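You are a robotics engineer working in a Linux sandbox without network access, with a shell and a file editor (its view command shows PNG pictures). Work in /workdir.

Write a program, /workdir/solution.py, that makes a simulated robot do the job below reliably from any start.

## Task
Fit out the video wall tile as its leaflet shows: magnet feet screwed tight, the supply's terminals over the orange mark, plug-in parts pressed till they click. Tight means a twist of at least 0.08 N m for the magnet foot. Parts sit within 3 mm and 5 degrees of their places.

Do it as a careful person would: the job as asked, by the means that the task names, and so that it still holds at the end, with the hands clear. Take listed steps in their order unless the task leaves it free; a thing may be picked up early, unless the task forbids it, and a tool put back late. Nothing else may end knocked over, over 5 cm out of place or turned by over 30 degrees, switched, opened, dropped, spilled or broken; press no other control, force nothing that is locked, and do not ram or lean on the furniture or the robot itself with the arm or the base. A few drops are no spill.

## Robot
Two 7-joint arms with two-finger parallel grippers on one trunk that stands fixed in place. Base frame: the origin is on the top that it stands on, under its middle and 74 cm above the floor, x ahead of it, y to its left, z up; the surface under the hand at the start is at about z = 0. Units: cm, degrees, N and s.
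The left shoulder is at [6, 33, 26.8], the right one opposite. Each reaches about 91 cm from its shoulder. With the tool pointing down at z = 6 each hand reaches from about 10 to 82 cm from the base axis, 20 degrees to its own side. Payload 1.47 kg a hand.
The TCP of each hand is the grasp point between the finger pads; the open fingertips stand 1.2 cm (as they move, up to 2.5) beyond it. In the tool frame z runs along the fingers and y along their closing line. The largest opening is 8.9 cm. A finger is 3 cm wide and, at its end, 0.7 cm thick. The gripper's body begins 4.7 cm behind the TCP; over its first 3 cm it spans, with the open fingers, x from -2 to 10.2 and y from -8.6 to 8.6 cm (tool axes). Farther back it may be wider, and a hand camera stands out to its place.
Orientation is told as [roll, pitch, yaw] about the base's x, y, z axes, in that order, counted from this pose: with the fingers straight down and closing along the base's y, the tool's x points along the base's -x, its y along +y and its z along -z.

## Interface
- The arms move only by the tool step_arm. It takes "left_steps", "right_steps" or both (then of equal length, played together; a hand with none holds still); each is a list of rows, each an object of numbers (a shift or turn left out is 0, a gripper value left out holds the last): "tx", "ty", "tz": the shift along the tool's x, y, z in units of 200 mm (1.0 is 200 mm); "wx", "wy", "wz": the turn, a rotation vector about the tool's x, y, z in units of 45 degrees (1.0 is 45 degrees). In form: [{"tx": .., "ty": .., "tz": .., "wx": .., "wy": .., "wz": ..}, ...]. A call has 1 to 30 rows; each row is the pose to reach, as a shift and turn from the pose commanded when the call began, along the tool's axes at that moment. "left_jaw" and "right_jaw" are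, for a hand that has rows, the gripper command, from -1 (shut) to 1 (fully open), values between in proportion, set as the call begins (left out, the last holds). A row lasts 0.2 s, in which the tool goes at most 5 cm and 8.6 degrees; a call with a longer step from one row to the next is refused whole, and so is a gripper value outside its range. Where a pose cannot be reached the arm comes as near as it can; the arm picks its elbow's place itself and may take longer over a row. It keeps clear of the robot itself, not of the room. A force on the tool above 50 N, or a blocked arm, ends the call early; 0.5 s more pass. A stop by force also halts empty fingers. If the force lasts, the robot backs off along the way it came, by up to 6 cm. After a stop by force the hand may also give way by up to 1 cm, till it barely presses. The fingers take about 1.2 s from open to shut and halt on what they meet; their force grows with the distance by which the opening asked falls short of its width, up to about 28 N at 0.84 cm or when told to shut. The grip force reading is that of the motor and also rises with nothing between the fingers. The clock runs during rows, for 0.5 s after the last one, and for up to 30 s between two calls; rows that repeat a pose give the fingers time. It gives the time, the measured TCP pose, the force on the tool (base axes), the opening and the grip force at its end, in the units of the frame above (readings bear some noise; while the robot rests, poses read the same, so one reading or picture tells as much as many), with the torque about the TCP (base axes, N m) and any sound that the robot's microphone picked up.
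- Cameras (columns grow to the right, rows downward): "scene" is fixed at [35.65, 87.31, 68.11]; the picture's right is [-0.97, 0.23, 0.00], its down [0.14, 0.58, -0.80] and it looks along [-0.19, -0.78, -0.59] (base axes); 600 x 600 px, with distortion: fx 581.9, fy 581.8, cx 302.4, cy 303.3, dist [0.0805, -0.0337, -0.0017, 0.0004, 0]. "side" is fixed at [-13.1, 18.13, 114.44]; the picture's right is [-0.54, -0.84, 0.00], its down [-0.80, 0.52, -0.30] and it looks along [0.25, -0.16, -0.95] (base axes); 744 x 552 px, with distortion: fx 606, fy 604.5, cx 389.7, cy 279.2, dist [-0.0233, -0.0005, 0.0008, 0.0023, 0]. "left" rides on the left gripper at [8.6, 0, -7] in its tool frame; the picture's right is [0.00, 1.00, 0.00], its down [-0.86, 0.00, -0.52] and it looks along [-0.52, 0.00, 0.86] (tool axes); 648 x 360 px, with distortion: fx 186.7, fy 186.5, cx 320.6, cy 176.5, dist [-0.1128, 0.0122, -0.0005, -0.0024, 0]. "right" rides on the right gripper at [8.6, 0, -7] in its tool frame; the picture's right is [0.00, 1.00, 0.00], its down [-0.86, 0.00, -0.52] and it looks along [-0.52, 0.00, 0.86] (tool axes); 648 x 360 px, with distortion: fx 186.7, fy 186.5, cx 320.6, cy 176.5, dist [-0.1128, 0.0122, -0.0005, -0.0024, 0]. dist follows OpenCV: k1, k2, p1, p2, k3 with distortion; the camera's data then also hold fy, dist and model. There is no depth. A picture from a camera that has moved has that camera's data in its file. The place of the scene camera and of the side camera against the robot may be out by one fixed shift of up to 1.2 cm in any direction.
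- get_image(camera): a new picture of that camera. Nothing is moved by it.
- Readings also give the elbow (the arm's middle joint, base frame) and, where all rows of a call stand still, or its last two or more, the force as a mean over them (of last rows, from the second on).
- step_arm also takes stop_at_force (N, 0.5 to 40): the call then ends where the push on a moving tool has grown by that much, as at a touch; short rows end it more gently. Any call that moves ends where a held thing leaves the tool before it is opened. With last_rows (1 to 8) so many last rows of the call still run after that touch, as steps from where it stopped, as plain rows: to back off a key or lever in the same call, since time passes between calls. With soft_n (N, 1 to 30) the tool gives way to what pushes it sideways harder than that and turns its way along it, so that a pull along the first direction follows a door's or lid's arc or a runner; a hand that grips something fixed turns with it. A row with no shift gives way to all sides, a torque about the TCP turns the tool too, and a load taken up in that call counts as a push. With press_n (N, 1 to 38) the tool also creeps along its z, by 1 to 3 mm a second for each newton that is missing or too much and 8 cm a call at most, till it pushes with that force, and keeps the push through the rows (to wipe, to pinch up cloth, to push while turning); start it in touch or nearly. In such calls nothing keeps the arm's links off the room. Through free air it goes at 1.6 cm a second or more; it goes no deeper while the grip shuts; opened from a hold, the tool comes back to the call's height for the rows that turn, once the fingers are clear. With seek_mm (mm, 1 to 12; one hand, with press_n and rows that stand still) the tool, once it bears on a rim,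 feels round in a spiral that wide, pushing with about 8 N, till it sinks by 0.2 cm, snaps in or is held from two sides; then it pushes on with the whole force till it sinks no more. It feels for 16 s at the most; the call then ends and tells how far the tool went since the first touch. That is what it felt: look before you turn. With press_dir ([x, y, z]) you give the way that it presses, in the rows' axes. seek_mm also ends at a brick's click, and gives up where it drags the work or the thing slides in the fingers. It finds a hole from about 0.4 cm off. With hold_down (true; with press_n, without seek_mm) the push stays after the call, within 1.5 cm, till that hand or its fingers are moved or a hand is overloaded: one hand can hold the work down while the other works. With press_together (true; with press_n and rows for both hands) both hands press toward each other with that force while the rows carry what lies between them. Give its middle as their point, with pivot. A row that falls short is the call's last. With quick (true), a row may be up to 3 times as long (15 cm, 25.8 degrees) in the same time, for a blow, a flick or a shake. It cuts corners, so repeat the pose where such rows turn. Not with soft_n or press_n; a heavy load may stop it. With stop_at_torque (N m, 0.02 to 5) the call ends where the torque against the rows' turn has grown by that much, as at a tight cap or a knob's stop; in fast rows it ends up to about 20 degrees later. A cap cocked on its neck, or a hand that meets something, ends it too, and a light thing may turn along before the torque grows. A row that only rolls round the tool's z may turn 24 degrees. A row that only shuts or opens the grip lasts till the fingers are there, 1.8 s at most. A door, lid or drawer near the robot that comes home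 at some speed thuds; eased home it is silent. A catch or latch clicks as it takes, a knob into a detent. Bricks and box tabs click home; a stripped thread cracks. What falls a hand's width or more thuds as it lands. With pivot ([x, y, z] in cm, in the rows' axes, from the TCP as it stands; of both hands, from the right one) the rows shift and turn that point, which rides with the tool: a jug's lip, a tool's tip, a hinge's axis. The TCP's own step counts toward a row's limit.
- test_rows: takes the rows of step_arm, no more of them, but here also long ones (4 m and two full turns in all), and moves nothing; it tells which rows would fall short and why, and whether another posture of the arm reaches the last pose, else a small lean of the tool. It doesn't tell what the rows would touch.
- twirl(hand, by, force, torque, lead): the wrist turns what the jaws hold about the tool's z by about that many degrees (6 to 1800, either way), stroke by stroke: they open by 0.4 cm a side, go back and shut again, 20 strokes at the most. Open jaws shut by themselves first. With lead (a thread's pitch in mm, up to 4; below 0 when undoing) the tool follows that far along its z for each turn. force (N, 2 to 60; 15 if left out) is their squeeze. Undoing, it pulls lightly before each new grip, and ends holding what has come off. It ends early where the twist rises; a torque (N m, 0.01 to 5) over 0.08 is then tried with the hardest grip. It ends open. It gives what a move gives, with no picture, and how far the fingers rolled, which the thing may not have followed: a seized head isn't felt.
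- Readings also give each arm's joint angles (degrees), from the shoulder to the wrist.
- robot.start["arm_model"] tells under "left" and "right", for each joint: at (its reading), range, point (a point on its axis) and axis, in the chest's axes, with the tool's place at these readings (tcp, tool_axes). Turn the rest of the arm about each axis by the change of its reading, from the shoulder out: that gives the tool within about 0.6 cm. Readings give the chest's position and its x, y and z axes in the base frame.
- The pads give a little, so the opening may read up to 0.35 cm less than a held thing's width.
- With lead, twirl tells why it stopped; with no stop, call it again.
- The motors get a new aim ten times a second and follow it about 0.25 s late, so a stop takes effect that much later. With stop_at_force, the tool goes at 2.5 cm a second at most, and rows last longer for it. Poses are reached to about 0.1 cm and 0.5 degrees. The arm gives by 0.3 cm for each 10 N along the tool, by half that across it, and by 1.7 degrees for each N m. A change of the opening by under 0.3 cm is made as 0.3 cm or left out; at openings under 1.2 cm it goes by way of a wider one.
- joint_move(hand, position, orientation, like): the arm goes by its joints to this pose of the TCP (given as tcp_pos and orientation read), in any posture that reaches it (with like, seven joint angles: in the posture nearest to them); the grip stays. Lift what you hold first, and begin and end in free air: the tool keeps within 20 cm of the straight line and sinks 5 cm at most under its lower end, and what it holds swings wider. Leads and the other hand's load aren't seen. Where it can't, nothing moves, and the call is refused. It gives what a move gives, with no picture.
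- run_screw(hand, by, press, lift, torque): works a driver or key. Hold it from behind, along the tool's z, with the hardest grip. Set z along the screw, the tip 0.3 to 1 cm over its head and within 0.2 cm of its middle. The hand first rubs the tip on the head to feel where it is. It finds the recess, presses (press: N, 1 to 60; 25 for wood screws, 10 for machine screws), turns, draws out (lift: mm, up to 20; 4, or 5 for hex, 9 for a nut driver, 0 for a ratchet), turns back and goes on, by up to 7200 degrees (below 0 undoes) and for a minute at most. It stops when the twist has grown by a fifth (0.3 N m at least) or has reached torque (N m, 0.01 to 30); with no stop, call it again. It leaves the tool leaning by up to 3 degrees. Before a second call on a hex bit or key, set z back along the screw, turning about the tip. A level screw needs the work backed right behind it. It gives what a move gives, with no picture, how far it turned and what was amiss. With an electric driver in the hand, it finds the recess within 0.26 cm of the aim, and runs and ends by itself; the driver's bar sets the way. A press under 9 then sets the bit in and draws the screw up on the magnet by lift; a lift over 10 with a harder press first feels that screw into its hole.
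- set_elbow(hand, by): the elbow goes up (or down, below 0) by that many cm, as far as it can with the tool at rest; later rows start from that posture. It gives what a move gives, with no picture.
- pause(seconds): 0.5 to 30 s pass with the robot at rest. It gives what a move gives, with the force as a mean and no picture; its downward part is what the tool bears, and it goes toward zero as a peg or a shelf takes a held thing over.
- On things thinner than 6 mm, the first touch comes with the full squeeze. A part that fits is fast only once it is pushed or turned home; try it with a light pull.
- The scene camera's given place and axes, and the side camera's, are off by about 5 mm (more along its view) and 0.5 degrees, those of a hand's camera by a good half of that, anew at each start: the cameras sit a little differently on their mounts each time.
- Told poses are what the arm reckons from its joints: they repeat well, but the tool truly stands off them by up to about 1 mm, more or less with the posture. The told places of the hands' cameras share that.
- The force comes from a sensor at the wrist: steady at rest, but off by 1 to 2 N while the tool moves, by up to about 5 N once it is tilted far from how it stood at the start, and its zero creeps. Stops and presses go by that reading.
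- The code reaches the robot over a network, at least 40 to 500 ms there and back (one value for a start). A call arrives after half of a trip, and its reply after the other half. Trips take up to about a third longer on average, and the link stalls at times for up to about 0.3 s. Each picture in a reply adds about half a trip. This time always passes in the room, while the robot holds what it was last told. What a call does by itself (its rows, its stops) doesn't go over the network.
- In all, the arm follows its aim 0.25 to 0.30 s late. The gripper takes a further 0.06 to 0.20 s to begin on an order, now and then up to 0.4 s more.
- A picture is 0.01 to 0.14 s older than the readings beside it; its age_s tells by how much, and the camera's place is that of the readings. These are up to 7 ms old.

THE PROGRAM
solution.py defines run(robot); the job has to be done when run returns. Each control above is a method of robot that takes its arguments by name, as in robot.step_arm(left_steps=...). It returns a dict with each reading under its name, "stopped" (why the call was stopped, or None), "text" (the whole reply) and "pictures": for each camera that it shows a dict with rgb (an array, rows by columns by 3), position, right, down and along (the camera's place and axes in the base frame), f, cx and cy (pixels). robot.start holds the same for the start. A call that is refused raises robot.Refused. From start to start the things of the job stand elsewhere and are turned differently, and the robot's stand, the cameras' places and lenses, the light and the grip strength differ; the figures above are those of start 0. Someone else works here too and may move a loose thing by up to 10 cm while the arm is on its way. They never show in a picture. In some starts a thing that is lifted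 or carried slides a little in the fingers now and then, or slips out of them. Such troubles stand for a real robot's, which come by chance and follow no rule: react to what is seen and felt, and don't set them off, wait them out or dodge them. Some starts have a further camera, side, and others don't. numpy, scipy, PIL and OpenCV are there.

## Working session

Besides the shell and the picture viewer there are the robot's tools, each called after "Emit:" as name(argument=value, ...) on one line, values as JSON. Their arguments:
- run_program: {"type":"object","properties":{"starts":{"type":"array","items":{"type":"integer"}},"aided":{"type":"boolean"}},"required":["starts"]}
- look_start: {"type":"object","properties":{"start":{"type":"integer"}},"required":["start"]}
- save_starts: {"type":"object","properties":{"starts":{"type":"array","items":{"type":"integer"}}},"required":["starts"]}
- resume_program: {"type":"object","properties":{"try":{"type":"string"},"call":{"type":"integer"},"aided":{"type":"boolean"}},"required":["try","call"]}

Start 0 reads:
time: 0.0
left_tcp_pos: [40.11, 45.12, 33.97]
left_orientation: [0.0, 0.0, 0.0]
left_wrist_force: [0.0, 0.0, 0.0]
left_moment: [0.0, 0.0, 0.0]
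left_width: 8.88
left_gripper_force: 0.1
left_joint angles: [-32.9, -23.1, 10.6, 120.8, 4.1, 82.0, 156.3]
left_elbow: [0.89, 28.51, 55.79]
right_tcp_pos: [38.89, 4.5, 31.37]
right_orientation: [0.0, 0.0, 0.0]
right_wrist_force: [0.0, 0.0, 0.0]
right_moment: [0.0, 0.0, 0.0]
right_width: 8.88
right_gripper_force: 0.0
right_joint angles: [44.9, 3.8, 4.1, 98.4, -0.3, 77.8, -131.0]
right_elbow: [10.8, -27.7, 55.69]
chest position: [-0.0, -0.01, 26.8]
chest axes: [[1.0, -0.0002, 0.0], [0.0002, 1.0, 0.0], [0.0, 0.0, 1.0]]
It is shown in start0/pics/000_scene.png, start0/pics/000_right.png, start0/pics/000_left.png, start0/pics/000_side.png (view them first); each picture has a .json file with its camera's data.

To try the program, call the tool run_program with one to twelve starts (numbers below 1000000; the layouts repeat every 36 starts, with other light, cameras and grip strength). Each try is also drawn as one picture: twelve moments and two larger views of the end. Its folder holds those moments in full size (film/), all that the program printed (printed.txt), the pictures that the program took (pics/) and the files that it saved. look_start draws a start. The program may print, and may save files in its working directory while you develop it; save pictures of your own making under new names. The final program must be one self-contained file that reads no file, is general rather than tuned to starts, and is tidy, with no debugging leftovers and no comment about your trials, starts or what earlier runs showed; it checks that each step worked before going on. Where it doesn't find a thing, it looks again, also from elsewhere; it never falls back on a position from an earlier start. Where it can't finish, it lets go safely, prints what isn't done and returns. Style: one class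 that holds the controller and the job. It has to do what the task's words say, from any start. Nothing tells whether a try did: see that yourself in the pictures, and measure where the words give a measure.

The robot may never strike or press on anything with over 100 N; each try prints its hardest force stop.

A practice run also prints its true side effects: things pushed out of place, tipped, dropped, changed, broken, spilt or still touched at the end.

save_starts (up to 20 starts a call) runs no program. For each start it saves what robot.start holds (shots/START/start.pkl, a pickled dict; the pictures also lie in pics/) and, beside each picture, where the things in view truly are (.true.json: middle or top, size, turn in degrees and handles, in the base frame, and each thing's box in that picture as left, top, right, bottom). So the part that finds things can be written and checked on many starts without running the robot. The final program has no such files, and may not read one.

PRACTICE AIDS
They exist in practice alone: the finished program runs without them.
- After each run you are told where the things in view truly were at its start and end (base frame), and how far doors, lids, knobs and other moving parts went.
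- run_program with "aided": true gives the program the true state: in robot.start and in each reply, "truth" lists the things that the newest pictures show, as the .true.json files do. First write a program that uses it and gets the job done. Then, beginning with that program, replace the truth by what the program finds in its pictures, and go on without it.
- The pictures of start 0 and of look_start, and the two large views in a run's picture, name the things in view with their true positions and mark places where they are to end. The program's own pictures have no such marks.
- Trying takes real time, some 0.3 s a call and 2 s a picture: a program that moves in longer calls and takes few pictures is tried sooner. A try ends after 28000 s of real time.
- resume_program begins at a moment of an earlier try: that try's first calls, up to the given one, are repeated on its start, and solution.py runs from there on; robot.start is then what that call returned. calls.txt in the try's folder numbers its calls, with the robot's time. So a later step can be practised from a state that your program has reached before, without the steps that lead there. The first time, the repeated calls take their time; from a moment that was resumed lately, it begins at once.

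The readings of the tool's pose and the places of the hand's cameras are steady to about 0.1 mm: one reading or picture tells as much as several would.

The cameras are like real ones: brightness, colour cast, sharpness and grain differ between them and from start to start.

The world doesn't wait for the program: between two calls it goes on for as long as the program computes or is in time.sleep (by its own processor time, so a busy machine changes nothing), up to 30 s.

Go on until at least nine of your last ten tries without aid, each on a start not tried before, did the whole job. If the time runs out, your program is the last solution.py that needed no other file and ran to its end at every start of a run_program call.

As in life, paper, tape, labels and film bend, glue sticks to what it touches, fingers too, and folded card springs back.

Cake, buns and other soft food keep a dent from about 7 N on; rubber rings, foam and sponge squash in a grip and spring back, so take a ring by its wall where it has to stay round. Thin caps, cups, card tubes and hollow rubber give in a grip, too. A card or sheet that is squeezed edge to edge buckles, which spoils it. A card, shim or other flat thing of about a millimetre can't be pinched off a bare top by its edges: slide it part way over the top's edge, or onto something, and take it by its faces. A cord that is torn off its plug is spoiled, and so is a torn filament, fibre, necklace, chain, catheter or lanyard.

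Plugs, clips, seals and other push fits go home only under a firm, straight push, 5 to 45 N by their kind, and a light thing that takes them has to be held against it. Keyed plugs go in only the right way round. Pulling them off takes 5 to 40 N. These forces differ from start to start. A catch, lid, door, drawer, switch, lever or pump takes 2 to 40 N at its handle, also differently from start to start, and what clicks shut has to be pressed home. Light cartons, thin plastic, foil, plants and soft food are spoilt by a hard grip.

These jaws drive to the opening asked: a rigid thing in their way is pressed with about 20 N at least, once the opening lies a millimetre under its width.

```bash
cd /workdir; ls -laR . | head -100; cat start0/pics/*.json | head -150; nproc; free -g
```

```text
.:
total 16
drwxr-xr-x  4 agent agent 4096 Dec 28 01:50 .
drwxr-xr-x 22 root  root  4096 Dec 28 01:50 ..
drwxr-xr-x  2 agent agent 4096 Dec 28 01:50 pics
drwxr-xr-x  3 agent agent 4096 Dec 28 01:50 start0

./pics:
total 8
drwxr-xr-x 2 agent agent 4096 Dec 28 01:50 .
drwxr-xr-x 4 agent agent 4096 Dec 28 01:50 ..

./start0:
total 12
drwxr-xr-x 3 agent agent 4096 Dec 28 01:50 .
drwxr-xr-x 4 agent agent 4096 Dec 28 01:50 ..
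drwxr-xr-x 2 agent agent 4096 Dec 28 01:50 pics

./start0/pics:
total 1624
drwxr-xr-x 2 agent agent   4096 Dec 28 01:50 .
drwxr-xr-x 3 agent agent   4096 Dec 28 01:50 ..
-rw-r--r-- 1 agent agent    269 Jan  1  1970 000_left.json
-rw-r--r-- 1 agent agent 307516 Jan  1  1970 000_left.png
-rw-r--r-- 1 agent agent    269 Jan  1  1970 000_right.json
-rw-r--r-- 1 agent agent 369275 Jan  1  1970 000_right.png
-rw-r--r-- 1 agent agent    273 Jan  1  1970 000_scene.json
-rw-r--r-- 1 agent agent 465475 Jan  1  1970 000_scene.png
-rw-r--r-- 1 agent agent    276 Jan  1  1970 000_side.json
-rw-r--r-- 1 agent agent 487366 Jan  1  1970 000_side.png
{"position": [31.52, 45.13, 41.0], "right": [-0.0, 1.0, 0.0004], "down": [0.8558, -0.0002, 0.5173], "along": [0.5173, 0.0003, -0.8558], "f": 186.7, "cx": 320.6, "cy": 176.5, "fy": 186.5, "dist": [-0.1128, 0.0122, -0.0005, -0.0024, 0], "model": "radial", "age_s": 0.042}{"position": [30.15, 4.42, 38.49], "right": [-0.0001, 1.0, -0.0001], "down": [0.8557, 0.0001, 0.5175], "along": [0.5175, 0.0, -0.8557], "f": 186.7, "cx": 320.6, "cy": 176.5, "fy": 186.5, "dist": [-0.1128, 0.0122, -0.0005, -0.0024, 0], "model": "radial", "age_s": 0.026}{"position": [35.65, 87.31, 68.11], "right": [-0.9728, 0.2316, 0.0], "down": [0.1376, 0.5779, -0.8045], "along": [-0.1863, -0.7826, -0.594], "f": 581.9, "cx": 302.4, "cy": 303.3, "fy": 581.8, "dist": [0.0805, -0.0337, -0.0017, 0.0004, 0], "model": "radial", "age_s": 0.049}{"position": [-13.1, 18.13, 114.44], "right": [-0.5405, -0.8413, 0.0], "down": [-0.8029, 0.5159, -0.2987], "along": [0.2513, -0.1614, -0.9544], "f": 606.0, "cx": 389.7, "cy": 279.2, "fy": 604.5, "dist": [-0.0233, -0.0005, 0.0008, 0.0023, 0], "model": "radial", "age_s": 0.034}2
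               total        used        free      shared  buff/cache   available
Mem:               3           0           3           0           0           3
Swap:              0           0           0
```

View /workdir/start0/pics/000_scene.png

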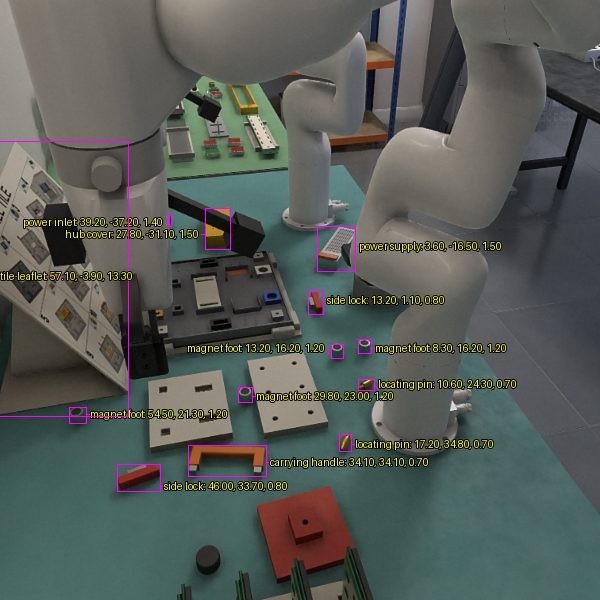

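View /workdir/start0/pics/000_right.png

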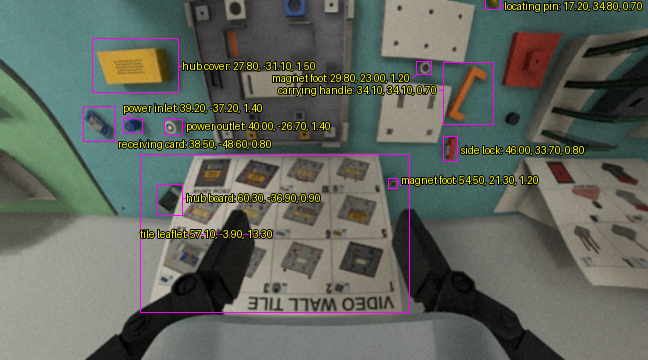

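View /workdir/start0/pics/000_left.png

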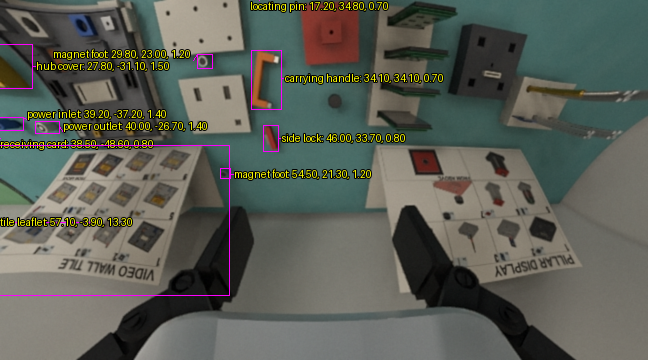

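View /workdir/start0/pics/000_side.png

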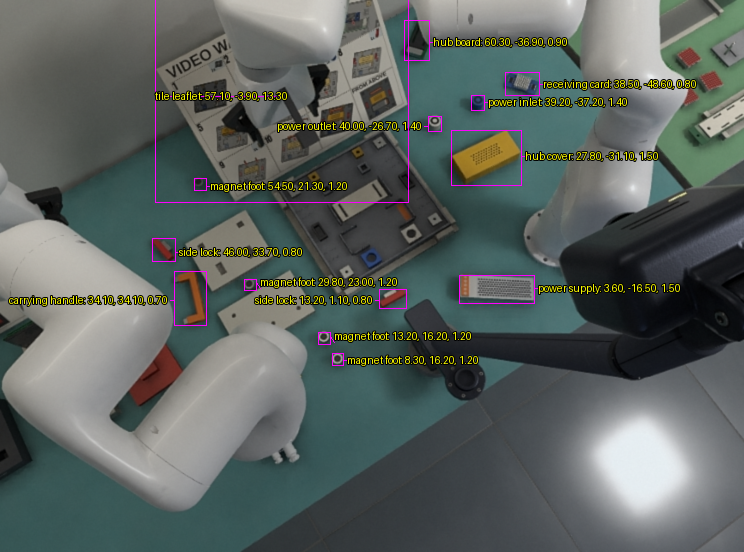

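Emit:
save_starts(starts=[0,1,2,3,4,5,6,7,8,9,10,11,12,13,14,15,16,17,18,19])

```text
shots/0: start.pkl, pics/000_scene.true.json, pics/000_right.true.json, pics/000_left.true.json, pics/000_side.true.json
shots/1: start.pkl, pics/000_scene.true.json, pics/000_right.true.json, pics/000_left.true.json, pics/000_side.true.json
shots/2: start.pkl, pics/000_scene.true.json, pics/000_right.true.json, pics/000_left.true.json, pics/000_side.true.json
shots/3: start.pkl, pics/000_scene.true.json, pics/000_right.true.json, pics/000_left.true.json, pics/000_side.true.json
shots/4: start.pkl, pics/000_scene.true.json, pics/000_right.true.json, pics/000_left.true.json, pics/000_side.true.json
shots/5: start.pkl, pics/000_scene.true.json, pics/000_right.true.json, pics/000_left.true.json, pics/000_side.true.json
shots/6: start.pkl, pics/000_scene.true.json, pics/000_right.true.json, pics/000_left.true.json, pics/000_side.true.json
shots/7: start.pkl, pics/000_scene.true.json, pics/000_right.true.json, pics/000_left.true.json, pics/000_side.true.json
shots/8: start.pkl, pics/000_scene.true.json, pics/000_right.true.json, pics/000_left.true.json, pics/000_side.true.json
shots/9: start.pkl, pics/000_scene.true.json, pics/000_right.true.json, pics/000_left.true.json, pics/000_side.true.json
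shots/10: start.pkl, pics/000_scene.true.json, pics/000_right.true.json, pics/000_left.true.json, pics/000_side.true.json
shots/11: start.pkl, pics/000_scene.true.json, pics/000_right.true.json, pics/000_left.true.json, pics/000_side.true.json
shots/12: start.pkl, pics/000_scene.true.json, pics/000_right.true.json, pics/000_left.true.json, pics/000_side.true.json
shots/13: start.pkl, pics/000_scene.true.json, pics/000_right.true.json, pics/000_left.true.json, pics/000_side.true.json
shots/14: start.pkl, pics/000_scene.true.json, pics/000_right.true.json, pics/000_left.true.json, pics/000_side.true.json
shots/15: start.pkl, pics/000_scene.true.json, pics/000_right.true.json, pics/000_left.true.json, pics/000_side.true.json
shots/16: start.pkl, pics/000_scene.true.json, pics/000_right.true.json, pics/000_left.true.json, pics/000_side.true.json
shots/17: start.pkl, pics/000_scene.true.json, pics/000_right.true.json, pics/000_left.true.json, pics/000_side.true.json
shots/18: start.pkl, pics/000_scene.true.json, pics/000_right.true.json, pics/000_left.true.json, pics/000_side.true.json
shots/19: start.pkl, pics/000_scene.true.json, pics/000_right.true.json, pics/000_left.true.json, pics/000_side.true.json
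```

Emit:
look_start(start=1)

```text
time: 0.0
left_tcp_pos: [46.27, -0.56, 27.27]
left_orientation: [0.0, 0.0, 0.0]
left_wrist_force: [0.0, 0.0, 0.0]
left_moment: [0.0, 0.0, 0.0]
left_width: 8.88
left_gripper_force: 0.0
left_joint angles: [27.7, 9.3, 13.1, 98.4, -2.2, 72.5, -138.6]
left_elbow: [14.1, 27.4, 54.91]
right_tcp_pos: [8.03, -73.05, 27.27]
right_orientation: [-0.1, 0.0, 0.0]
right_wrist_force: [0.0, 0.0, 0.0]
right_moment: [0.0, 0.0, 0.0]
right_width: 8.88
right_gripper_force: 0.0
right_joint angles: [-86.4, -14.7, -0.6, 124.9, -0.1, 69.7, 93.1]
right_elbow: [5.82, -30.61, 56.51]
chest position: [-0.01, 0.01, 26.79]
chest axes: [[1.0, -0.0002, 0.0], [0.0002, 1.0, 0.0], [0.0, 0.0, 1.0]]
pictures: runs/002_start1/pics/000_scene.png, runs/002_start1/pics/000_right.png, runs/002_start1/pics/000_left.png, runs/002_start1/pics/000_side.png
```

```bash
cd /workdir; ls -R shots/0 runs; cat shots/0/pics/000_side.true.json; echo; cat shots/0/pics/000_right.true.json; python3 -c "
import pickle
d=pickle.load(open('shots/0/start.pkl','rb'))
for k,v in d.items():
    if k!='pictures': print(k, v)
for k,v in d['pictures'].items(): print(k, {a:(b if a!='rgb' else b.shape) for a,b in v.items()})
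"; python3 --version; pip list 2>/dev/null
```

```text
runs:
002_start1

runs/002_start1:
pics

runs/002_start1/pics:
000_left.json
000_left.png
000_right.json
000_right.png
000_scene.json
000_scene.png
000_side.json
000_side.png

shots/0:
pics
start.pkl

shots/0/pics:
000_left.json
000_left.png
000_left.true.json
000_right.json
000_right.png
000_right.true.json
000_scene.json
000_scene.png
000_scene.true.json
000_side.json
000_side.png
000_side.true.json
{"time_s": 0.0, "things": [{"name": "power supply", "centre": [3.6, -16.5, 1.5], "size": [14.0, 4.4, 2.9], "yaw": 55.0, "tilt": 0, "foot_top_z": [0.0, 2.9], "box": [459, 275, 534, 303]}, {"name": "hub cover", "centre": [27.8, -31.1, 1.5], "size": [12.9, 5.8, 3.0], "yaw": -95.0, "tilt": 0, "foot_top_z": [0.0, 3.0], "box": [451, 130, 521, 185]}, {"name": "magnet foot", "centre": [54.5, 21.3, 1.2], "size": [2.0, 2.0, 2.3], "yaw": -119.0, "tilt": 0, "foot_top_z": [0.0, 2.3], "box": [194, 178, 206, 190]}, {"name": "magnet foot", "centre": [8.3, 16.2, 1.2], "size": [2.0, 2.0, 2.3], "yaw": -174.0, "tilt": 0, "foot_top_z": [0.0, 2.3], "box": [332, 353, 343, 365]}, {"name": "magnet foot", "centre": [29.8, 23.0, 1.2], "size": [2.0, 2.0, 2.3], "yaw": -123.0, "tilt": 0, "foot_top_z": [0.0, 2.3], "box": [244, 279, 256, 290]}, {"name": "magnet foot", "centre": [13.2, 16.2, 1.2], "size": [2.0, 2.0, 2.3], "yaw": -156.0, "tilt": 0, "foot_top_z": [0.0, 2.3], "box": [318, 332, 330, 344]}, {"name": "locating pin", "centre": [17.2, 34.8, 0.7], "size": [1.3, 1.3, 2.9], "yaw": 54.0, "tilt": 90, "foot_top_z": [0.0, 1.3]}, {"name": "locating pin", "centre": [10.6, 24.3, 0.7], "size": [1.3, 1.3, 2.9], "yaw": -157.0, "tilt": 90, "foot_top_z": [0.0, 1.3]}, {"name": "side lock", "centre": [46.0, 33.7, 0.8], "size": [1.6, 5.4, 2.1], "yaw": -79.0, "tilt":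 90, "foot_top_z": [0.0, 1.6], "box": [152, 238, 175, 261]}, {"name": "side lock", "centre": [13.2, 1.1, 0.8], "size": [1.6, 5.4, 2.1], "yaw": -3.0, "tilt": 90, "foot_top_z": [0.0, 1.6], "box": [379, 289, 406, 308]}, {"name": "power inlet", "centre": [39.2, -37.2, 1.4], "size": [2.6, 2.6, 2.8], "yaw": -96.0, "tilt": 0, "foot_top_z": [0.0, 2.8], "box": [471, 95, 484, 110]}, {"name": "power outlet", "centre": [40.0, -26.7, 1.4], "size": [2.6, 2.6, 2.8], "yaw": 93.0, "tilt": 0, "foot_top_z": [0.0, 2.8], "box": [428, 116, 441, 131]}, {"name": "carrying handle", "centre": [34.1, 34.1, 0.7], "size": [10.4, 1.4, 4.2], "yaw": -15.0, "tilt": 90, "foot_top_z": [0.0, 1.4], "box": [174, 271, 206, 325]}, {"name": "hub board", "centre": [60.3, -36.9, 0.9], "size": [10.8, 4.6, 1.7], "yaw": -52.0, "tilt": 0, "foot_top_z": [0.0, 1.7], "box": [404, 20, 429, 60]}, {"name": "receiving card", "centre": [38.5, -48.6, 0.8], "size": [6.8, 3.6, 1.5], "yaw": 37.0, "tilt": 0, "foot_top_z": [0.0, 1.5], "box": [505, 72, 539, 95]}, {"name": "tile leaflet", "centre": [57.1, -3.9, 13.3], "size": [42.0, 19.3, 26.5], "yaw": -90.0, "tilt": 0, "foot_top_z": [0.0, 26.5], "box": [155, -13, 408, 202]}]}
{"time_s": 0.0, "things": [{"name": "power supply", "centre": [3.6, -16.5, 1.5], "size": [14.0, 4.4, 2.9], "yaw": 55.0, "tilt": 0, "foot_top_z": [0.0, 2.9]}, {"name": "hub cover", "centre": [27.8, -31.1, 1.5], "size": [12.9, 5.8, 3.0], "yaw": -95.0, "tilt": 0, "foot_top_z": [0.0, 3.0], "box": [92, 38, 178, 92]}, {"name": "magnet foot", "centre": [54.5, 21.3, 1.2], "size": [2.0, 2.0, 2.3], "yaw": -119.0, "tilt": 0, "foot_top_z": [0.0, 2.3], "box": [388, 178, 397, 188]}, {"name": "magnet foot", "centre": [8.3, 16.2, 1.2], "size": [2.0, 2.0, 2.3], "yaw": -174.0, "tilt": 0, "foot_top_z": [0.0, 2.3]}, {"name": "magnet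 foot", "centre": [29.8, 23.0, 1.2], "size": [2.0, 2.0, 2.3], "yaw": -123.0, "tilt": 0, "foot_top_z": [0.0, 2.3], "box": [416, 61, 431, 74]}, {"name": "magnet foot", "centre": [13.2, 16.2, 1.2], "size": [2.0, 2.0, 2.3], "yaw": -156.0, "tilt": 0, "foot_top_z": [0.0, 2.3]}, {"name": "locating pin", "centre": [17.2, 34.8, 0.7], "size": [1.3, 1.3, 2.9], "yaw": 54.0, "tilt": 90, "foot_top_z": [0.0, 1.3], "box": [485, -9, 500, 9]}, {"name": "locating pin", "centre": [10.6, 24.3, 0.7], "size": [1.3, 1.3, 2.9], "yaw": -157.0, "tilt": 90, "foot_top_z": [0.0, 1.3]}, {"name": "side lock", "centre": [46.0, 33.7, 0.8], "size": [1.6, 5.4, 2.1], "yaw": -79.0, "tilt": 90, "foot_top_z": [0.0, 1.6], "box": [443, 136, 457, 161]}, {"name": "side lock", "centre": [13.2, 1.1, 0.8], "size": [1.6, 5.4, 2.1], "yaw": -3.0, "tilt": 90, "foot_top_z": [0.0, 1.6]}, {"name": "power inlet", "centre": [39.2, -37.2, 1.4], "size": [2.6, 2.6, 2.8], "yaw": -96.0, "tilt": 0, "foot_top_z": [0.0, 2.8], "box": [123, 118, 142, 133]}, {"name": "power outlet", "centre": [40.0, -26.7, 1.4], "size": [2.6, 2.6, 2.8], "yaw": 93.0, "tilt": 0, "foot_top_z": [0.0, 2.8], "box": [164, 119, 182, 134]}, {"name": "carrying handle", "centre": [34.1, 34.1, 0.7], "size": [10.4, 1.4, 4.2], "yaw": -15.0, "tilt": 90, "foot_top_z": [0.0, 1.4], "box": [443, 62, 493, 124]}, {"name": "hub board", "centre": [60.3, -36.9, 0.9], "size": [10.8, 4.6, 1.7], "yaw": -52.0, "tilt": 0, "foot_top_z": [0.0, 1.7], "box": [157, 184, 182, 215]}, {"name": "receiving card", "centre": [38.5, -48.6, 0.8], "size": [6.8, 3.6, 1.5], "yaw": 37.0, "tilt": 0, "foot_top_z": [0.0, 1.5], "box": [83, 106, 114, 141]}, {"name": "tile leaflet", "centre": [57.1, -3.9, 13.3], "size": [42.0, 19.3, 26.5], "yaw": -90.0, "tilt": 0, "foot_top_z": [0.0, 26.5], "box": [140, 154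, 409, 312]}]}stopped None
text time: 0.0
left_tcp_pos: [40.11, 45.12, 33.97]
left_orientation: [0.0, 0.0, 0.0]
left_wrist_force: [0.0, 0.0, 0.0]
left_moment: [0.0, 0.0, 0.0]
left_width: 8.88
left_gripper_force: 0.1
left_joint angles: [-32.9, -23.1, 10.6, 120.8, 4.1, 82.0, 156.3]
left_elbow: [0.89, 28.51, 55.79]
right_tcp_pos: [38.89, 4.5, 31.37]
right_orientation: [0.0, 0.0, 0.0]
right_wrist_force: [0.0, 0.0, 0.0]
right_moment: [0.0, 0.0, 0.0]
right_width: 8.88
right_gripper_force: 0.0
right_joint angles: [44.9, 3.8, 4.1, 98.4, -0.3, 77.8, -131.0]
right_elbow: [10.8, -27.7, 55.69]
chest position: [-0.0, -0.01, 26.8]
chest axes: [[1.0, -0.0002, 0.0], [0.0002, 1.0, 0.0], [0.0, 0.0, 1.0]]
time 0.0
left_tcp_pos [40.11, 45.12, 33.97]
left_orientation [0.0, 0.0, 0.0]
left_wrist_force [0.0, 0.0, 0.0]
left_moment [0.0, 0.0, 0.0]
left_width 8.88
left_gripper_force 0.1
left_joint angles [-32.9, -23.1, 10.6, 120.8, 4.1, 82.0, 156.3]
left_elbow [0.89, 28.51, 55.79]
right_tcp_pos [38.89, 4.5, 31.37]
right_orientation [0.0, 0.0, 0.0]
right_wrist_force [0.0, 0.0, 0.0]
right_moment [0.0, 0.0, 0.0]
right_width 8.88
right_gripper_force 0.0
right_joint angles [44.9, 3.8, 4.1, 98.4, -0.3, 77.8, -131.0]
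right_elbow [10.8, -27.7, 55.69]
chest position [-0.0, -0.01, 26.8]
chest axes [[1.0, -0.0002, 0.0], [0.0002, 1.0, 0.0], [0.0, 0.0, 1.0]]
arm_model {'left': {'at': [-32.93, -23.09, 10.65, 120.77, 4.15, 81.97, 156.29], 'range': [[-175.0, 175.0], [-116.0, 118.0], [-175.0, 175.0], [-3.0, 181.0], [-175.0, 175.0], [-95.0, 178.0], [-175.0, 175.0]], 'point': [[6.0, 33.0, 0.0], [6.0, 33.0, 0.0], [-3.64, 26.75, 26.96], [0.87, 28.52, 28.98], [33.14, 42.07, 31.86], [33.14, 42.07, 31.86], [40.09, 45.13, 22.16]], 'axis': [[0.0, 0.0, -1.0], [-0.5436, 0.8394, 0.0], [0.3292, 0.2132, -0.9199], [-0.3915, 0.9173, 0.0725], [-0.9067, -0.398, 0.1395], [-0.4019, 0.9157, 0.0008], [0.0002, -0.0008, 1.0]], 'slides': [False, False, False, False, False, False, False], 'tcp': [40.09, 45.14, 7.18], 'tool_axes': [[-1.0, 0.0003, 0.0002], [0.0003, 1.0, 0.0008], [-0.0002, 0.0008, -1.0]]}, 'right': {'at': [44.86, 3.77, 4.06, 98.38, -0.26, 77.84, -131.03], 'range': [[-175.0, 175.0], [-116.0, 118.0], [-175.0, 175.0], [-3.0, 181.0], [-175.0, 175.0], [-95.0, 178.0], [-175.0, 175.0]], 'point': [[6.0, -33.0, 0.0], [6.0, -33.0, 0.0], [7.37, -31.64, 29.24], [10.81, -27.69, 28.9], [33.89, -1.23, 29.27], [33.89, -1.23, 29.27], [38.88, 4.5, 19.57]], 'axis': [[0.0, 0.0, 1.0], [-0.7053, 0.7089, 0.0], [0.0467, 0.0464, 0.9978], [-0.7536, 0.6573, 0.0047], [0.6419, 0.7374, -0.2104], [-0.7542, 0.6566, 0.0002], [0.0, 0.0003, -1.0]], 'slides': [False, False, False, False, False, False, False], 'tcp': [38.88, 4.51, 4.59], 'tool_axes': [[-1.0, 0.0001, 0.0], [0.0001, 1.0, 0.0003], [0.0, 0.0003, -1.0]]}}
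scene {'position': array([35.65, 87.31, 68.11]), 'right': array([-0.9728,  0.2316,  0.    ]), 'down': array([ 0.1376,  0.5779, -0.8045]), 'along': array([-0.1863, -0.7826, -0.594 ]), 'f': 581.9, 'cx': 302.4, 'cy': 303.3, 'fy': 581.8, 'dist': array([ 0.0805, -0.0337, -0.0017,  0.0004,  0.    ]), 'model': 'radial', 'age_s': 0.049, 'rgb': (600, 600, 3)}
right {'position': array([30.15,  4.42, 38.49]), 'right': array([-1.e-04,  1.e+00, -1.e-04]), 'down': array([8.557e-01, 1.000e-04, 5.175e-01]), 'along': array([ 0.5175,  0.    , -0.8557]), 'f': 186.7, 'cx': 320.6, 'cy': 176.5, 'fy': 186.5, 'dist': array([-0.1128,  0.0122, -0.0005, -0.0024,  0.    ]), 'model': 'radial', 'age_s': 0.026, 'rgb': (360, 648, 3)}
left {'position': array([31.52, 45.13, 41.  ]), 'right': array([-0.e+00,  1.e+00,  4.e-04]), 'down': array([ 8.558e-01, -2.000e-04,  5.173e-01]), 'along': array([ 5.173e-01,  3.000e-04, -8.558e-01]), 'f': 186.7, 'cx': 320.6, 'cy': 176.5, 'fy': 186.5, 'dist': array([-0.1128,  0.0122, -0.0005, -0.0024,  0.    ]), 'model': 'radial', 'age_s': 0.042, 'rgb': (360, 648, 3)}
side {'position': array([-13.1 ,  18.13, 114.44]), 'right': array([-0.5405, -0.8413,  0.    ]), 'down': array([-0.8029,  0.5159, -0.2987]), 'along': array([ 0.2513, -0.1614, -0.9544]), 'f': 606.0, 'cx': 389.7, 'cy': 279.2, 'fy': 604.5, 'dist': array([-0.0233, -0.0005,  0.0008,  0.0023,  0.    ]), 'model': 'radial', 'age_s': 0.034, 'rgb': (552, 744, 3)}
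Python 3.13.15
```

View /workdir/runs/002_start1/pics/000_side.png

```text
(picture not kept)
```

View /workdir/runs/002_start1/pics/000_scene.png

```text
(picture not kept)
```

Emit:
save_starts(starts=[20,21,22,23,24,25,26,27,28,29,30,31,32,33,34,35])

```text
shots/20: start.pkl, pics/000_scene.true.json, pics/000_right.true.json, pics/000_left.true.json, pics/000_side.true.json
shots/21: start.pkl, pics/000_scene.true.json, pics/000_right.true.json, pics/000_left.true.json, pics/000_side.true.json
shots/22: start.pkl, pics/000_scene.true.json, pics/000_right.true.json, pics/000_left.true.json, pics/000_side.true.json
shots/23: start.pkl, pics/000_scene.true.json, pics/000_right.true.json, pics/000_left.true.json, pics/000_side.true.json
shots/24: start.pkl, pics/000_scene.true.json, pics/000_right.true.json, pics/000_left.true.json, pics/000_side.true.json
shots/25: start.pkl, pics/000_scene.true.json, pics/000_right.true.json, pics/000_left.true.json, pics/000_side.true.json
shots/26: start.pkl, pics/000_scene.true.json, pics/000_right.true.json, pics/000_left.true.json, pics/000_side.true.json
shots/27: start.pkl, pics/000_scene.true.json, pics/000_right.true.json, pics/000_left.true.json, pics/000_side.true.json
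shots/28: start.pkl, pics/000_scene.true.json, pics/000_right.true.json, pics/000_left.true.json, pics/000_side.true.json
shots/29: start.pkl, pics/000_scene.true.json, pics/000_right.true.json, pics/000_left.true.json, pics/000_side.true.json
shots/30: start.pkl, pics/000_scene.true.json, pics/000_right.true.json, pics/000_left.true.json, pics/000_side.true.json
shots/31: start.pkl, pics/000_scene.true.json, pics/000_right.true.json, pics/000_left.true.json, pics/000_side.true.json
shots/32: start.pkl, pics/000_scene.true.json, pics/000_right.true.json, pics/000_left.true.json, pics/000_side.true.json
shots/33: start.pkl, pics/000_scene.true.json, pics/000_right.true.json, pics/000_left.true.json, pics/000_side.true.json
shots/34: start.pkl, pics/000_scene.true.json, pics/000_right.true.json, pics/000_left.true.json, pics/000_side.true.json
shots/35: start.pkl, pics/000_scene.true.json, pics/000_right.true.json, pics/000_left.true.json, pics/000_side.true.json
```

```bash
cd /workdir; cat > tab.py <<'E'
import json,glob,pickle,sys
for s in range(36):
    th={}
    d=pickle.load(open(f'shots/{s}/start.pkl','rb'))
    for f in glob.glob(f'shots/{s}/pics/*.true.json'):
        j=json.load(open(f))
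        for t in j['things']:
            th[(t['name'],tuple(t['centre']))]=t
        ex=[k for k in j if k not in('things','time_s')]
        if ex: print(ex)
    print('==',s,list(d['pictures']),d['left_tcp_pos'],d['right_tcp_pos'],d['chest position'],d['left_orientation'],d['right_orientation'])
    if s<int(sys.argv[1]):
      for k in sorted(th):
        t=th[k]; print('   ',{a:b for a,b in t.items() if a not in('box',)})
E
python3 tab.py 4; python3 -c "import cv2,scipy,numpy;print(cv2.__version__,scipy.__version__,numpy.__version__)"; python3 -c "import torch" ; python3 -c "import sklearn"; python3 -c "import matplotlib"; which gcc g++ cc
```

```text
== 0 ['scene', 'right', 'left', 'side'] [40.11, 45.12, 33.97] [38.89, 4.5, 31.37] [-0.0, -0.01, 26.8] [0.0, 0.0, 0.0] [0.0, 0.0, 0.0]
    {'name': 'carrying handle', 'centre': [34.1, 34.1, 0.7], 'size': [10.4, 1.4, 4.2], 'yaw': -15.0, 'tilt': 90, 'foot_top_z': [0.0, 1.4]}
    {'name': 'hub board', 'centre': [60.3, -36.9, 0.9], 'size': [10.8, 4.6, 1.7], 'yaw': -52.0, 'tilt': 0, 'foot_top_z': [0.0, 1.7]}
    {'name': 'hub cover', 'centre': [27.8, -31.1, 1.5], 'size': [12.9, 5.8, 3.0], 'yaw': -95.0, 'tilt': 0, 'foot_top_z': [0.0, 3.0]}
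    {'name': 'locating pin', 'centre': [10.6, 24.3, 0.7], 'size': [1.3, 1.3, 2.9], 'yaw': -157.0, 'tilt': 90, 'foot_top_z': [0.0, 1.3]}
    {'name': 'locating pin', 'centre': [17.2, 34.8, 0.7], 'size': [1.3, 1.3, 2.9], 'yaw': 54.0, 'tilt': 90, 'foot_top_z': [0.0, 1.3]}
    {'name': 'magnet foot', 'centre': [8.3, 16.2, 1.2], 'size': [2.0, 2.0, 2.3], 'yaw': -174.0, 'tilt': 0, 'foot_top_z': [0.0, 2.3]}
    {'name': 'magnet foot', 'centre': [13.2, 16.2, 1.2], 'size': [2.0, 2.0, 2.3], 'yaw': -156.0, 'tilt': 0, 'foot_top_z': [0.0, 2.3]}
    {'name': 'magnet foot', 'centre': [29.8, 23.0, 1.2], 'size': [2.0, 2.0, 2.3], 'yaw': -123.0, 'tilt': 0, 'foot_top_z': [0.0, 2.3]}
    {'name': 'magnet foot', 'centre': [54.5, 21.3, 1.2], 'size': [2.0, 2.0, 2.3], 'yaw': -119.0, 'tilt': 0, 'foot_top_z': [0.0, 2.3]}
    {'name': 'power inlet', 'centre': [39.2, -37.2, 1.4], 'size': [2.6, 2.6, 2.8], 'yaw': -96.0, 'tilt': 0, 'foot_top_z': [0.0, 2.8]}
    {'name': 'power outlet', 'centre': [40.0, -26.7, 1.4], 'size': [2.6, 2.6, 2.8], 'yaw': 93.0, 'tilt': 0, 'foot_top_z': [0.0, 2.8]}
    {'name': 'power supply', 'centre': [3.6, -16.5, 1.5], 'size': [14.0, 4.4, 2.9], 'yaw': 55.0, 'tilt': 0, 'foot_top_z': [0.0, 2.9]}
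    {'name': 'receiving card', 'centre': [38.5, -48.6, 0.8], 'size': [6.8, 3.6, 1.5], 'yaw': 37.0, 'tilt': 0, 'foot_top_z': [0.0, 1.5]}
    {'name': 'side lock', 'centre': [13.2, 1.1, 0.8], 'size': [1.6, 5.4, 2.1], 'yaw': -3.0, 'tilt': 90, 'foot_top_z': [0.0, 1.6]}
    {'name': 'side lock', 'centre': [46.0, 33.7, 0.8], 'size': [1.6, 5.4, 2.1], 'yaw': -79.0, 'tilt': 90, 'foot_top_z': [0.0, 1.6]}
    {'name': 'tile leaflet', 'centre': [57.1, -3.9, 13.3], 'size': [42.0, 19.3, 26.5], 'yaw': -90.0, 'tilt': 0, 'foot_top_z': [0.0, 26.5]}
== 1 ['scene', 'right', 'left', 'side'] [46.27, -0.56, 27.27] [8.03, -73.05, 27.27] [-0.01, 0.01, 26.79] [0.0, 0.0, 0.0] [-0.1, 0.0, 0.0]
    {'name': 'carrying handle', 'centre': [57.4, 7.5, 0.7], 'size': [10.4, 1.4, 4.2], 'yaw': 80.0, 'tilt': 90, 'foot_top_z': [0.0, 1.4]}
    {'name': 'hub board', 'centre': [34.2, -66.2, 0.9], 'size': [10.8, 4.6, 1.7], 'yaw': 123.0, 'tilt': 0, 'foot_top_z': [0.0, 1.7]}
    {'name': 'hub cover', 'centre': [14.5, -61.7, 1.5], 'size': [12.9, 5.8, 3.0], 'yaw': 131.0, 'tilt': 0, 'foot_top_z': [0.0, 3.0]}
    {'name': 'locating pin', 'centre': [1.6, -22.2, 0.7], 'size': [1.3, 1.3, 2.9], 'yaw': -111.0, 'tilt': 90, 'foot_top_z': [0.0, 1.3]}
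    {'name': 'locating pin', 'centre': [13.8, -26.7, 0.7], 'size': [1.3, 1.3, 2.9], 'yaw': 45.0, 'tilt': 90, 'foot_top_z': [0.0, 1.3]}
    {'name': 'lock holder', 'centre': [38.5, 3.0, 0.7], 'size': [13.6, 11.6, 1.3], 'yaw': -90.0, 'tilt': 0, 'foot_top_z': [0.0, 1.3]}
    {'name': 'magnet foot', 'centre': [0.0, -10.5, 1.2], 'size': [2.0, 2.0, 2.3], 'yaw': -20.0, 'tilt': 0, 'foot_top_z': [0.0, 2.3]}
    {'name': 'magnet foot', 'centre': [7.3, -12.3, 1.2], 'size': [2.0, 2.0, 2.3], 'yaw': -171.0, 'tilt': 0, 'foot_top_z': [0.0, 2.3]}
    {'name': 'magnet foot', 'centre': [25.7, 16.9, 1.2], 'size': [2.0, 2.0, 2.3], 'yaw': 65.0, 'tilt': 0, 'foot_top_z': [0.0, 2.3]}
    {'name': 'magnet foot', 'centre': [44.7, -7.3, 1.2], 'size': [2.0, 2.0, 2.3], 'yaw': -31.0, 'tilt': 0, 'foot_top_z': [0.0, 2.3]}
    {'name': 'power inlet', 'centre': [35.9, -55.3, 1.4], 'size': [2.6, 2.6, 2.8], 'yaw': 96.0, 'tilt': 0, 'foot_top_z': [0.0, 2.8]}
    {'name': 'power outlet', 'centre': [28.5, -55.3, 1.4], 'size': [2.6, 2.6, 2.8], 'yaw': 115.0, 'tilt': 0, 'foot_top_z': [0.0, 2.8]}
    {'name': 'power supply', 'centre': [27.7, -46.0, 1.5], 'size': [14.0, 4.4, 2.9], 'yaw': -37.0, 'tilt': 0, 'foot_top_z': [0.0, 2.9]}
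    {'name': 'receiving card', 'centre': [46.8, -64.9, 0.8], 'size': [6.8, 3.6, 1.5], 'yaw': 31.0, 'tilt': 0, 'foot_top_z': [0.0, 1.5]}
    {'name': 'side lock', 'centre': [32.4, -6.8, 0.8], 'size': [1.6, 5.4, 2.1], 'yaw': 11.0, 'tilt': 90, 'foot_top_z': [0.0, 1.6]}
    {'name': 'side lock', 'centre': [33.1, 15.6, 0.8], 'size': [1.6, 5.4, 2.1], 'yaw': -114.0, 'tilt': 90, 'foot_top_z': [0.0, 1.6]}
== 2 ['scene', 'right', 'left', 'side'] [36.34, 14.54, 32.87] [35.37, -16.84, 33.33] [-0.0, -0.02, 26.8] [0.1, 0.0, 0.0] [0.0, 0.0, 0.0]
    {'name': 'carrying handle', 'centre': [43.7, 23.3, 0.7], 'size': [10.4, 1.4, 4.2], 'yaw': -2.0, 'tilt': 90, 'foot_top_z': [0.0, 1.4]}
    {'name': 'hub board', 'centre': [13.7, -48.3, 0.9], 'size': [10.8, 4.6, 1.7], 'yaw': 176.0, 'tilt': 0, 'foot_top_z': [0.0, 1.7]}
    {'name': 'hub cover', 'centre': [27.4, -33.9, 1.5], 'size': [12.9, 5.8, 3.0], 'yaw': -57.0, 'tilt': 0, 'foot_top_z': [0.0, 3.0]}
    {'name': 'locating pin', 'centre': [20.0, 5.4, 0.7], 'size': [1.3, 1.3, 2.9], 'yaw': -170.0, 'tilt': 90, 'foot_top_z': [0.0, 1.3]}
    {'name': 'locating pin', 'centre': [33.0, 8.3, 0.7], 'size': [1.3, 1.3, 2.9], 'yaw': -64.0, 'tilt': 90, 'foot_top_z': [0.0, 1.3]}
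    {'name': 'magnet foot', 'centre': [7.9, 21.7, 1.2], 'size': [2.0, 2.0, 2.3], 'yaw': -114.0, 'tilt': 0, 'foot_top_z': [0.0, 2.3]}
    {'name': 'magnet foot', 'centre': [11.8, -1.0, 1.2], 'size': [2.0, 2.0, 2.3], 'yaw': -176.0, 'tilt': 0, 'foot_top_z': [0.0, 2.3]}
    {'name': 'magnet foot', 'centre': [16.5, 1.6, 1.2], 'size': [2.0, 2.0, 2.3], 'yaw': 114.0, 'tilt': 0, 'foot_top_z': [0.0, 2.3]}
    {'name': 'magnet foot', 'centre': [57.7, 17.6, 1.2], 'size': [2.0, 2.0, 2.3], 'yaw': -58.0, 'tilt': 0, 'foot_top_z': [0.0, 2.3]}
    {'name': 'power inlet', 'centre': [59.9, -37.5, 1.4], 'size': [2.6, 2.6, 2.8], 'yaw': -8.0, 'tilt': 0, 'foot_top_z': [0.0, 2.8]}
    {'name': 'power outlet', 'centre': [51.9, -46.1, 1.4], 'size': [2.6, 2.6, 2.8], 'yaw': -175.0, 'tilt': 0, 'foot_top_z': [0.0, 2.8]}
    {'name': 'power supply', 'centre': [41.0, -56.2, 1.5], 'size': [14.0, 4.4, 2.9], 'yaw': -45.0, 'tilt': 0, 'foot_top_z': [0.0, 2.9]}
    {'name': 'receiving card', 'centre': [44.2, -35.3, 0.8], 'size': [6.8, 3.6, 1.5], 'yaw': 108.0, 'tilt': 0, 'foot_top_z': [0.0, 1.5]}
    {'name': 'side lock', 'centre': [18.9, 21.6, 0.8], 'size': [1.6, 5.4, 2.1], 'yaw': -42.0, 'tilt': 90, 'foot_top_z': [0.0, 1.6]}
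    {'name': 'side lock', 'centre': [39.5, 31.7, 0.8], 'size': [1.6, 5.4, 2.1], 'yaw': -99.0, 'tilt': 90, 'foot_top_z': [0.0, 1.6]}
    {'name': 'video wall tile', 'centre': [36.5, -9.0, 2.2], 'size': [25.0, 25.0, 2.8], 'yaw': -90.0, 'tilt': 0, 'foot_top_z': [0.8, 3.6]}
== 3 ['scene', 'right', 'left', 'side'] [45.92, -5.94, 22.69] [41.89, -48.49, 28.21] [0.0, 0.01, 26.81] [0.0, 0.0, 0.0] [0.0, 0.0, 0.0]
    {'name': 'carrying handle', 'centre': [15.9, -14.4, 0.7], 'size': [10.4, 1.4, 4.2], 'yaw': -96.0, 'tilt': 90, 'foot_top_z': [0.0, 1.4]}
    {'name': 'hub board', 'centre': [64.7, -50.7, 0.9], 'size': [10.8, 4.6, 1.7], 'yaw': -5.0, 'tilt': 0, 'foot_top_z': [0.0, 1.7]}
    {'name': 'hub cover', 'centre': [38.3, -42.5, 1.5], 'size': [12.9, 5.8, 3.0], 'yaw': 99.0, 'tilt': 0, 'foot_top_z': [0.0, 3.0]}
    {'name': 'locating pin', 'centre': [18.8, 4.8, 0.7], 'size': [1.3, 1.3, 2.9], 'yaw': -115.0, 'tilt': 90, 'foot_top_z': [0.0, 1.3]}
    {'name': 'locating pin', 'centre': [42.5, 23.4, 0.7], 'size': [1.3, 1.3, 2.9], 'yaw': -115.0, 'tilt': 90, 'foot_top_z': [0.0, 1.3]}
    {'name': 'magnet foot', 'centre': [8.8, -12.2, 1.2], 'size': [2.0, 2.0, 2.3], 'yaw': 58.0, 'tilt': 0, 'foot_top_z': [0.0, 2.3]}
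    {'name': 'magnet foot', 'centre': [11.1, 20.0, 1.2], 'size': [2.0, 2.0, 2.3], 'yaw': 120.0, 'tilt': 0, 'foot_top_z': [0.0, 2.3]}
    {'name': 'magnet foot', 'centre': [15.9, -28.1, 1.2], 'size': [2.0, 2.0, 2.3], 'yaw': -113.0, 'tilt': 0, 'foot_top_z': [0.0, 2.3]}
    {'name': 'magnet foot', 'centre': [20.0, -23.2, 1.2], 'size': [2.0, 2.0, 2.3], 'yaw': 114.0, 'tilt': 0, 'foot_top_z': [0.0, 2.3]}
    {'name': 'power inlet', 'centre': [52.3, -47.0, 1.4], 'size': [2.6, 2.6, 2.8], 'yaw': -56.0, 'tilt': 0, 'foot_top_z': [0.0, 2.8]}
    {'name': 'power outlet', 'centre': [22.3, -59.3, 1.4], 'size': [2.6, 2.6, 2.8], 'yaw': 112.0, 'tilt': 0, 'foot_top_z': [0.0, 2.8]}
    {'name': 'power supply', 'centre': [20.3, -49.0, 1.5], 'size': [14.0, 4.4, 2.9], 'yaw': -14.0, 'tilt': 0, 'foot_top_z': [0.0, 2.9]}
    {'name': 'receiving card', 'centre': [50.5, -61.0, 0.8], 'size': [6.8, 3.6, 1.5], 'yaw': 32.0, 'tilt': 0, 'foot_top_z': [0.0, 1.5]}
    {'name': 'side lock', 'centre': [11.8, -1.6, 0.8], 'size': [1.6, 5.4, 2.1], 'yaw': -103.0, 'tilt': 90, 'foot_top_z': [0.0, 1.6]}
    {'name': 'side lock', 'centre': [59.6, 9.0, 0.8], 'size': [1.6, 5.4, 2.1], 'yaw': -88.0, 'tilt': 90, 'foot_top_z': [0.0, 1.6]}
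    {'name': 'tile leaflet', 'centre': [62.4, -19.0, 13.3], 'size': [42.0, 19.3, 26.5], 'yaw': -90.0, 'tilt': 0, 'foot_top_z': [0.0, 26.5]}
== 4 ['scene', 'right', 'left', 'side'] [39.35, 24.38, 29.28] [45.98, -5.4, 34.74] [0.0, 0.0, 26.8] [0.0, 0.1, 0.0] [0.0, 0.0, -0.1]
== 5 ['scene', 'right', 'left', 'side'] [45.8, 6.68, 24.97] [38.49, -25.68, 31.5] [0.0, -0.01, 26.81] [0.0, 0.0, 0.0] [0.0, -0.1, 0.0]
== 6 ['scene', 'right', 'left', 'side'] [38.83, -5.0, 32.83] [39.39, -50.84, 35.68] [0.0, 0.01, 26.8] [0.0, 0.0, 0.0] [0.0, 0.0, -0.2]
== 7 ['scene', 'right', 'left', 'side'] [40.59, 22.26, 29.51] [44.59, -12.37, 27.98] [-0.02, -0.02, 26.8] [0.0, 0.0, 0.0] [0.0, 0.0, 0.0]
== 8 ['scene', 'right', 'left', 'side'] [43.78, 14.97, 28.24] [42.76, -17.74, 25.61] [-0.0, -0.01, 26.81] [0.0, 0.0, 0.0] [0.0, 0.0, -0.1]
== 9 ['scene', 'right', 'left', 'side'] [38.8, -5.23, 31.67] [6.81, -73.05, 29.09] [0.0, -0.01, 26.8] [-0.1, 0.0, -0.1] [0.0, 0.1, 0.0]
== 10 ['scene', 'right', 'left', 'side'] [43.12, 37.34, 28.52] [46.26, -1.72, 25.36] [-0.01, -0.01, 26.77] [0.0, 0.0, 0.0] [0.0, 0.0, -0.2]
== 11 ['scene', 'right', 'left', 'side'] [46.27, 0.19, 30.4] [49.06, -44.87, 28.11] [-0.02, 0.01, 26.81] [0.0, 0.0, 0.0] [0.0, 0.0, 0.0]
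== 12 ['scene', 'right', 'left', 'side'] [39.65, 50.32, 29.94] [45.83, 6.29, 25.36] [0.0, 0.01, 26.8] [0.0, 0.0, 0.0] [0.0, 0.0, -0.1]
== 13 ['scene', 'right', 'left', 'side'] [46.29, -0.6, 34.7] [6.8, -73.05, 35.6] [0.0, 0.0, 26.78] [0.0, 0.0, 0.0] [0.0, 0.0, 0.0]
== 14 ['scene', 'right', 'left', 'side'] [34.12, 31.3, 35.57] [46.31, -0.75, 34.34] [0.0, -0.01, 26.8] [0.0, 0.0, 0.0] [-0.1, -0.1, 0.0]
== 15 ['scene', 'right', 'left', 'side'] [43.1, 16.67, 27.19] [42.21, -19.1, 29.33] [0.01, -0.01, 26.82] [0.0, -0.1, -0.2] [-0.1, 0.0, -0.1]
== 16 ['scene', 'right', 'left', 'side'] [44.33, 13.23, 25.2] [38.53, -25.65, 32.43] [0.01, 0.02, 26.81] [0.0, 0.1, 0.0] [0.0, -0.1, -0.1]
== 17 ['scene', 'right', 'left', 'side'] [34.19, 38.0, 34.56] [46.27, 1.1, 34.9] [-0.01, -0.0, 26.78] [0.1, 0.1, 0.0] [-0.1, -0.2, 0.0]
== 18 ['scene', 'right', 'left', 'side'] [40.13, 23.25, 27.58] [45.92, -5.61, 34.63] [0.0, 0.01, 26.81] [0.0, -0.1, 0.2] [0.0, 0.0, 0.0]
== 19 ['scene', 'right', 'left', 'side'] [41.06, 42.84, 35.79] [46.31, 1.1, 25.52] [0.0, 0.01, 26.8] [0.1, 0.0, 0.1] [0.0, 0.0, 0.0]
== 20 ['scene', 'right', 'left', 'side'] [39.42, 31.13, 32.22] [38.3, -8.32, 30.68] [0.01, 0.01, 26.8] [0.0, 0.0, -0.1] [0.0, 0.0, 0.0]
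== 21 ['scene', 'right', 'left', 'side'] [36.01, 37.17, 34.99] [39.0, -4.14, 31.97] [-0.01, 0.02, 26.78] [0.0, 0.0, 0.0] [0.0, 0.0, -0.1]
== 22 ['scene', 'right', 'left', 'side'] [46.22, -1.69, 30.89] [6.8, -73.07, 30.72] [0.02, 0.01, 26.79] [-0.1, 0.0, 0.0] [0.0, 0.0, 0.0]
== 23 ['scene', 'right', 'left', 'side'] [38.66, -6.15, 32.45] [6.83, -73.01, 30.34] [0.0, 0.01, 26.78] [-0.1, -0.1, 0.0] [-0.1, 0.1, 0.0]
== 24 ['scene', 'right', 'left', 'side'] [41.71, 33.32, 27.72] [38.47, -7.23, 34.79] [-0.0, 0.0, 26.79] [0.0, 0.0, 0.0] [0.0, 0.0, 0.0]
== 25 ['scene', 'right', 'left', 'side'] [45.03, 24.87, 29.15] [44.58, -12.54, 26.66] [0.0, 0.01, 26.82] [0.0, 0.0, 0.0] [0.0, -0.1, -0.1]
== 26 ['scene', 'right', 'left', 'side'] [35.21, 17.12, 34.18] [42.89, -17.33, 27.53] [-0.02, 0.0, 26.8] [0.0, 0.0, 0.0] [0.0, 0.0, 0.0]
== 27 ['scene', 'right', 'left', 'side'] [30.87, 42.66, 28.18] [46.28, 0.52, 25.51] [-0.0, -0.0, 26.8] [0.0, 0.0, 0.0] [0.0, 0.0, 0.0]
== 28 ['scene', 'right', 'left', 'side'] [43.61, 46.53, 25.24] [51.83, -2.41, 26.53] [-0.0, -0.01, 26.8] [-0.2, -0.1, 0.4] [0.0, -0.1, 0.0]
== 29 ['scene', 'right', 'left', 'side'] [46.31, -1.01, 30.09] [6.8, -73.03, 35.73] [-0.01, -0.01, 26.82] [0.0, 0.0, 0.0] [0.0, 0.0, 0.0]
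== 30 ['scene', 'right', 'left', 'side'] [46.31, -0.95, 28.08] [18.59, -70.99, 35.72] [0.01, -0.0, 26.79] [0.0, 0.0, 0.0] [0.0, 0.0, -0.1]
== 31 ['scene', 'right', 'left', 'side'] [38.91, -4.12, 29.29] [44.65, -48.91, 26.9] [0.0, -0.0, 26.81] [0.1, 0.0, -0.2] [0.0, -0.1, 0.0]
== 32 ['scene', 'right', 'left', 'side'] [35.72, 15.86, 35.59] [43.03, -17.05, 25.59] [-0.0, -0.0, 26.82] [-0.1, 0.0, -0.1] [0.0, 0.0, 0.0]
== 33 ['scene', 'right', 'left', 'side'] [46.32, 46.69, 26.07] [46.29, 0.34, 33.85] [-0.02, 0.01, 26.8] [-0.2, -0.1, 0.1] [0.0, 0.0, -0.1]
== 34 ['scene', 'right', 'left', 'side'] [35.36, 16.86, 34.91] [45.2, -10.08, 27.98] [0.01, -0.01, 26.8] [0.1, -0.1, 0.0] [0.0, 0.0, 0.0]
== 35 ['scene', 'right', 'left', 'side'] [44.86, 11.36, 28.6] [41.5, -20.51, 24.8] [0.03, -0.01, 26.79] [0.0, 0.1, -0.1] [0.0, 0.0, 0.0]
4.12.0 1.16.1 2.3.5Traceback (most recent call last):
  File "<string>", line 1, in <module>
    import torch
ModuleNotFoundError: No module named 'torch'
Traceback (most recent call last):
  File "<string>", line 1, in <module>
    import sklearn
ModuleNotFoundError: No module named 'sklearn'
Traceback (most recent call last):
  File "<string>", line 1, in <module>
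    import matplotlib
ModuleNotFoundError: No module named 'matplotlib'
which: no gcc in (/usr/local/sbin:/usr/local/bin:/usr/sbin:/usr/bin:/sbin:/bin)
which: no g++ in (/usr/local/sbin:/usr/local/bin:/usr/sbin:/usr/bin:/sbin:/bin)
which: no cc in (/usr/local/sbin:/usr/local/bin:/usr/sbin:/usr/bin:/sbin:/bin)
```

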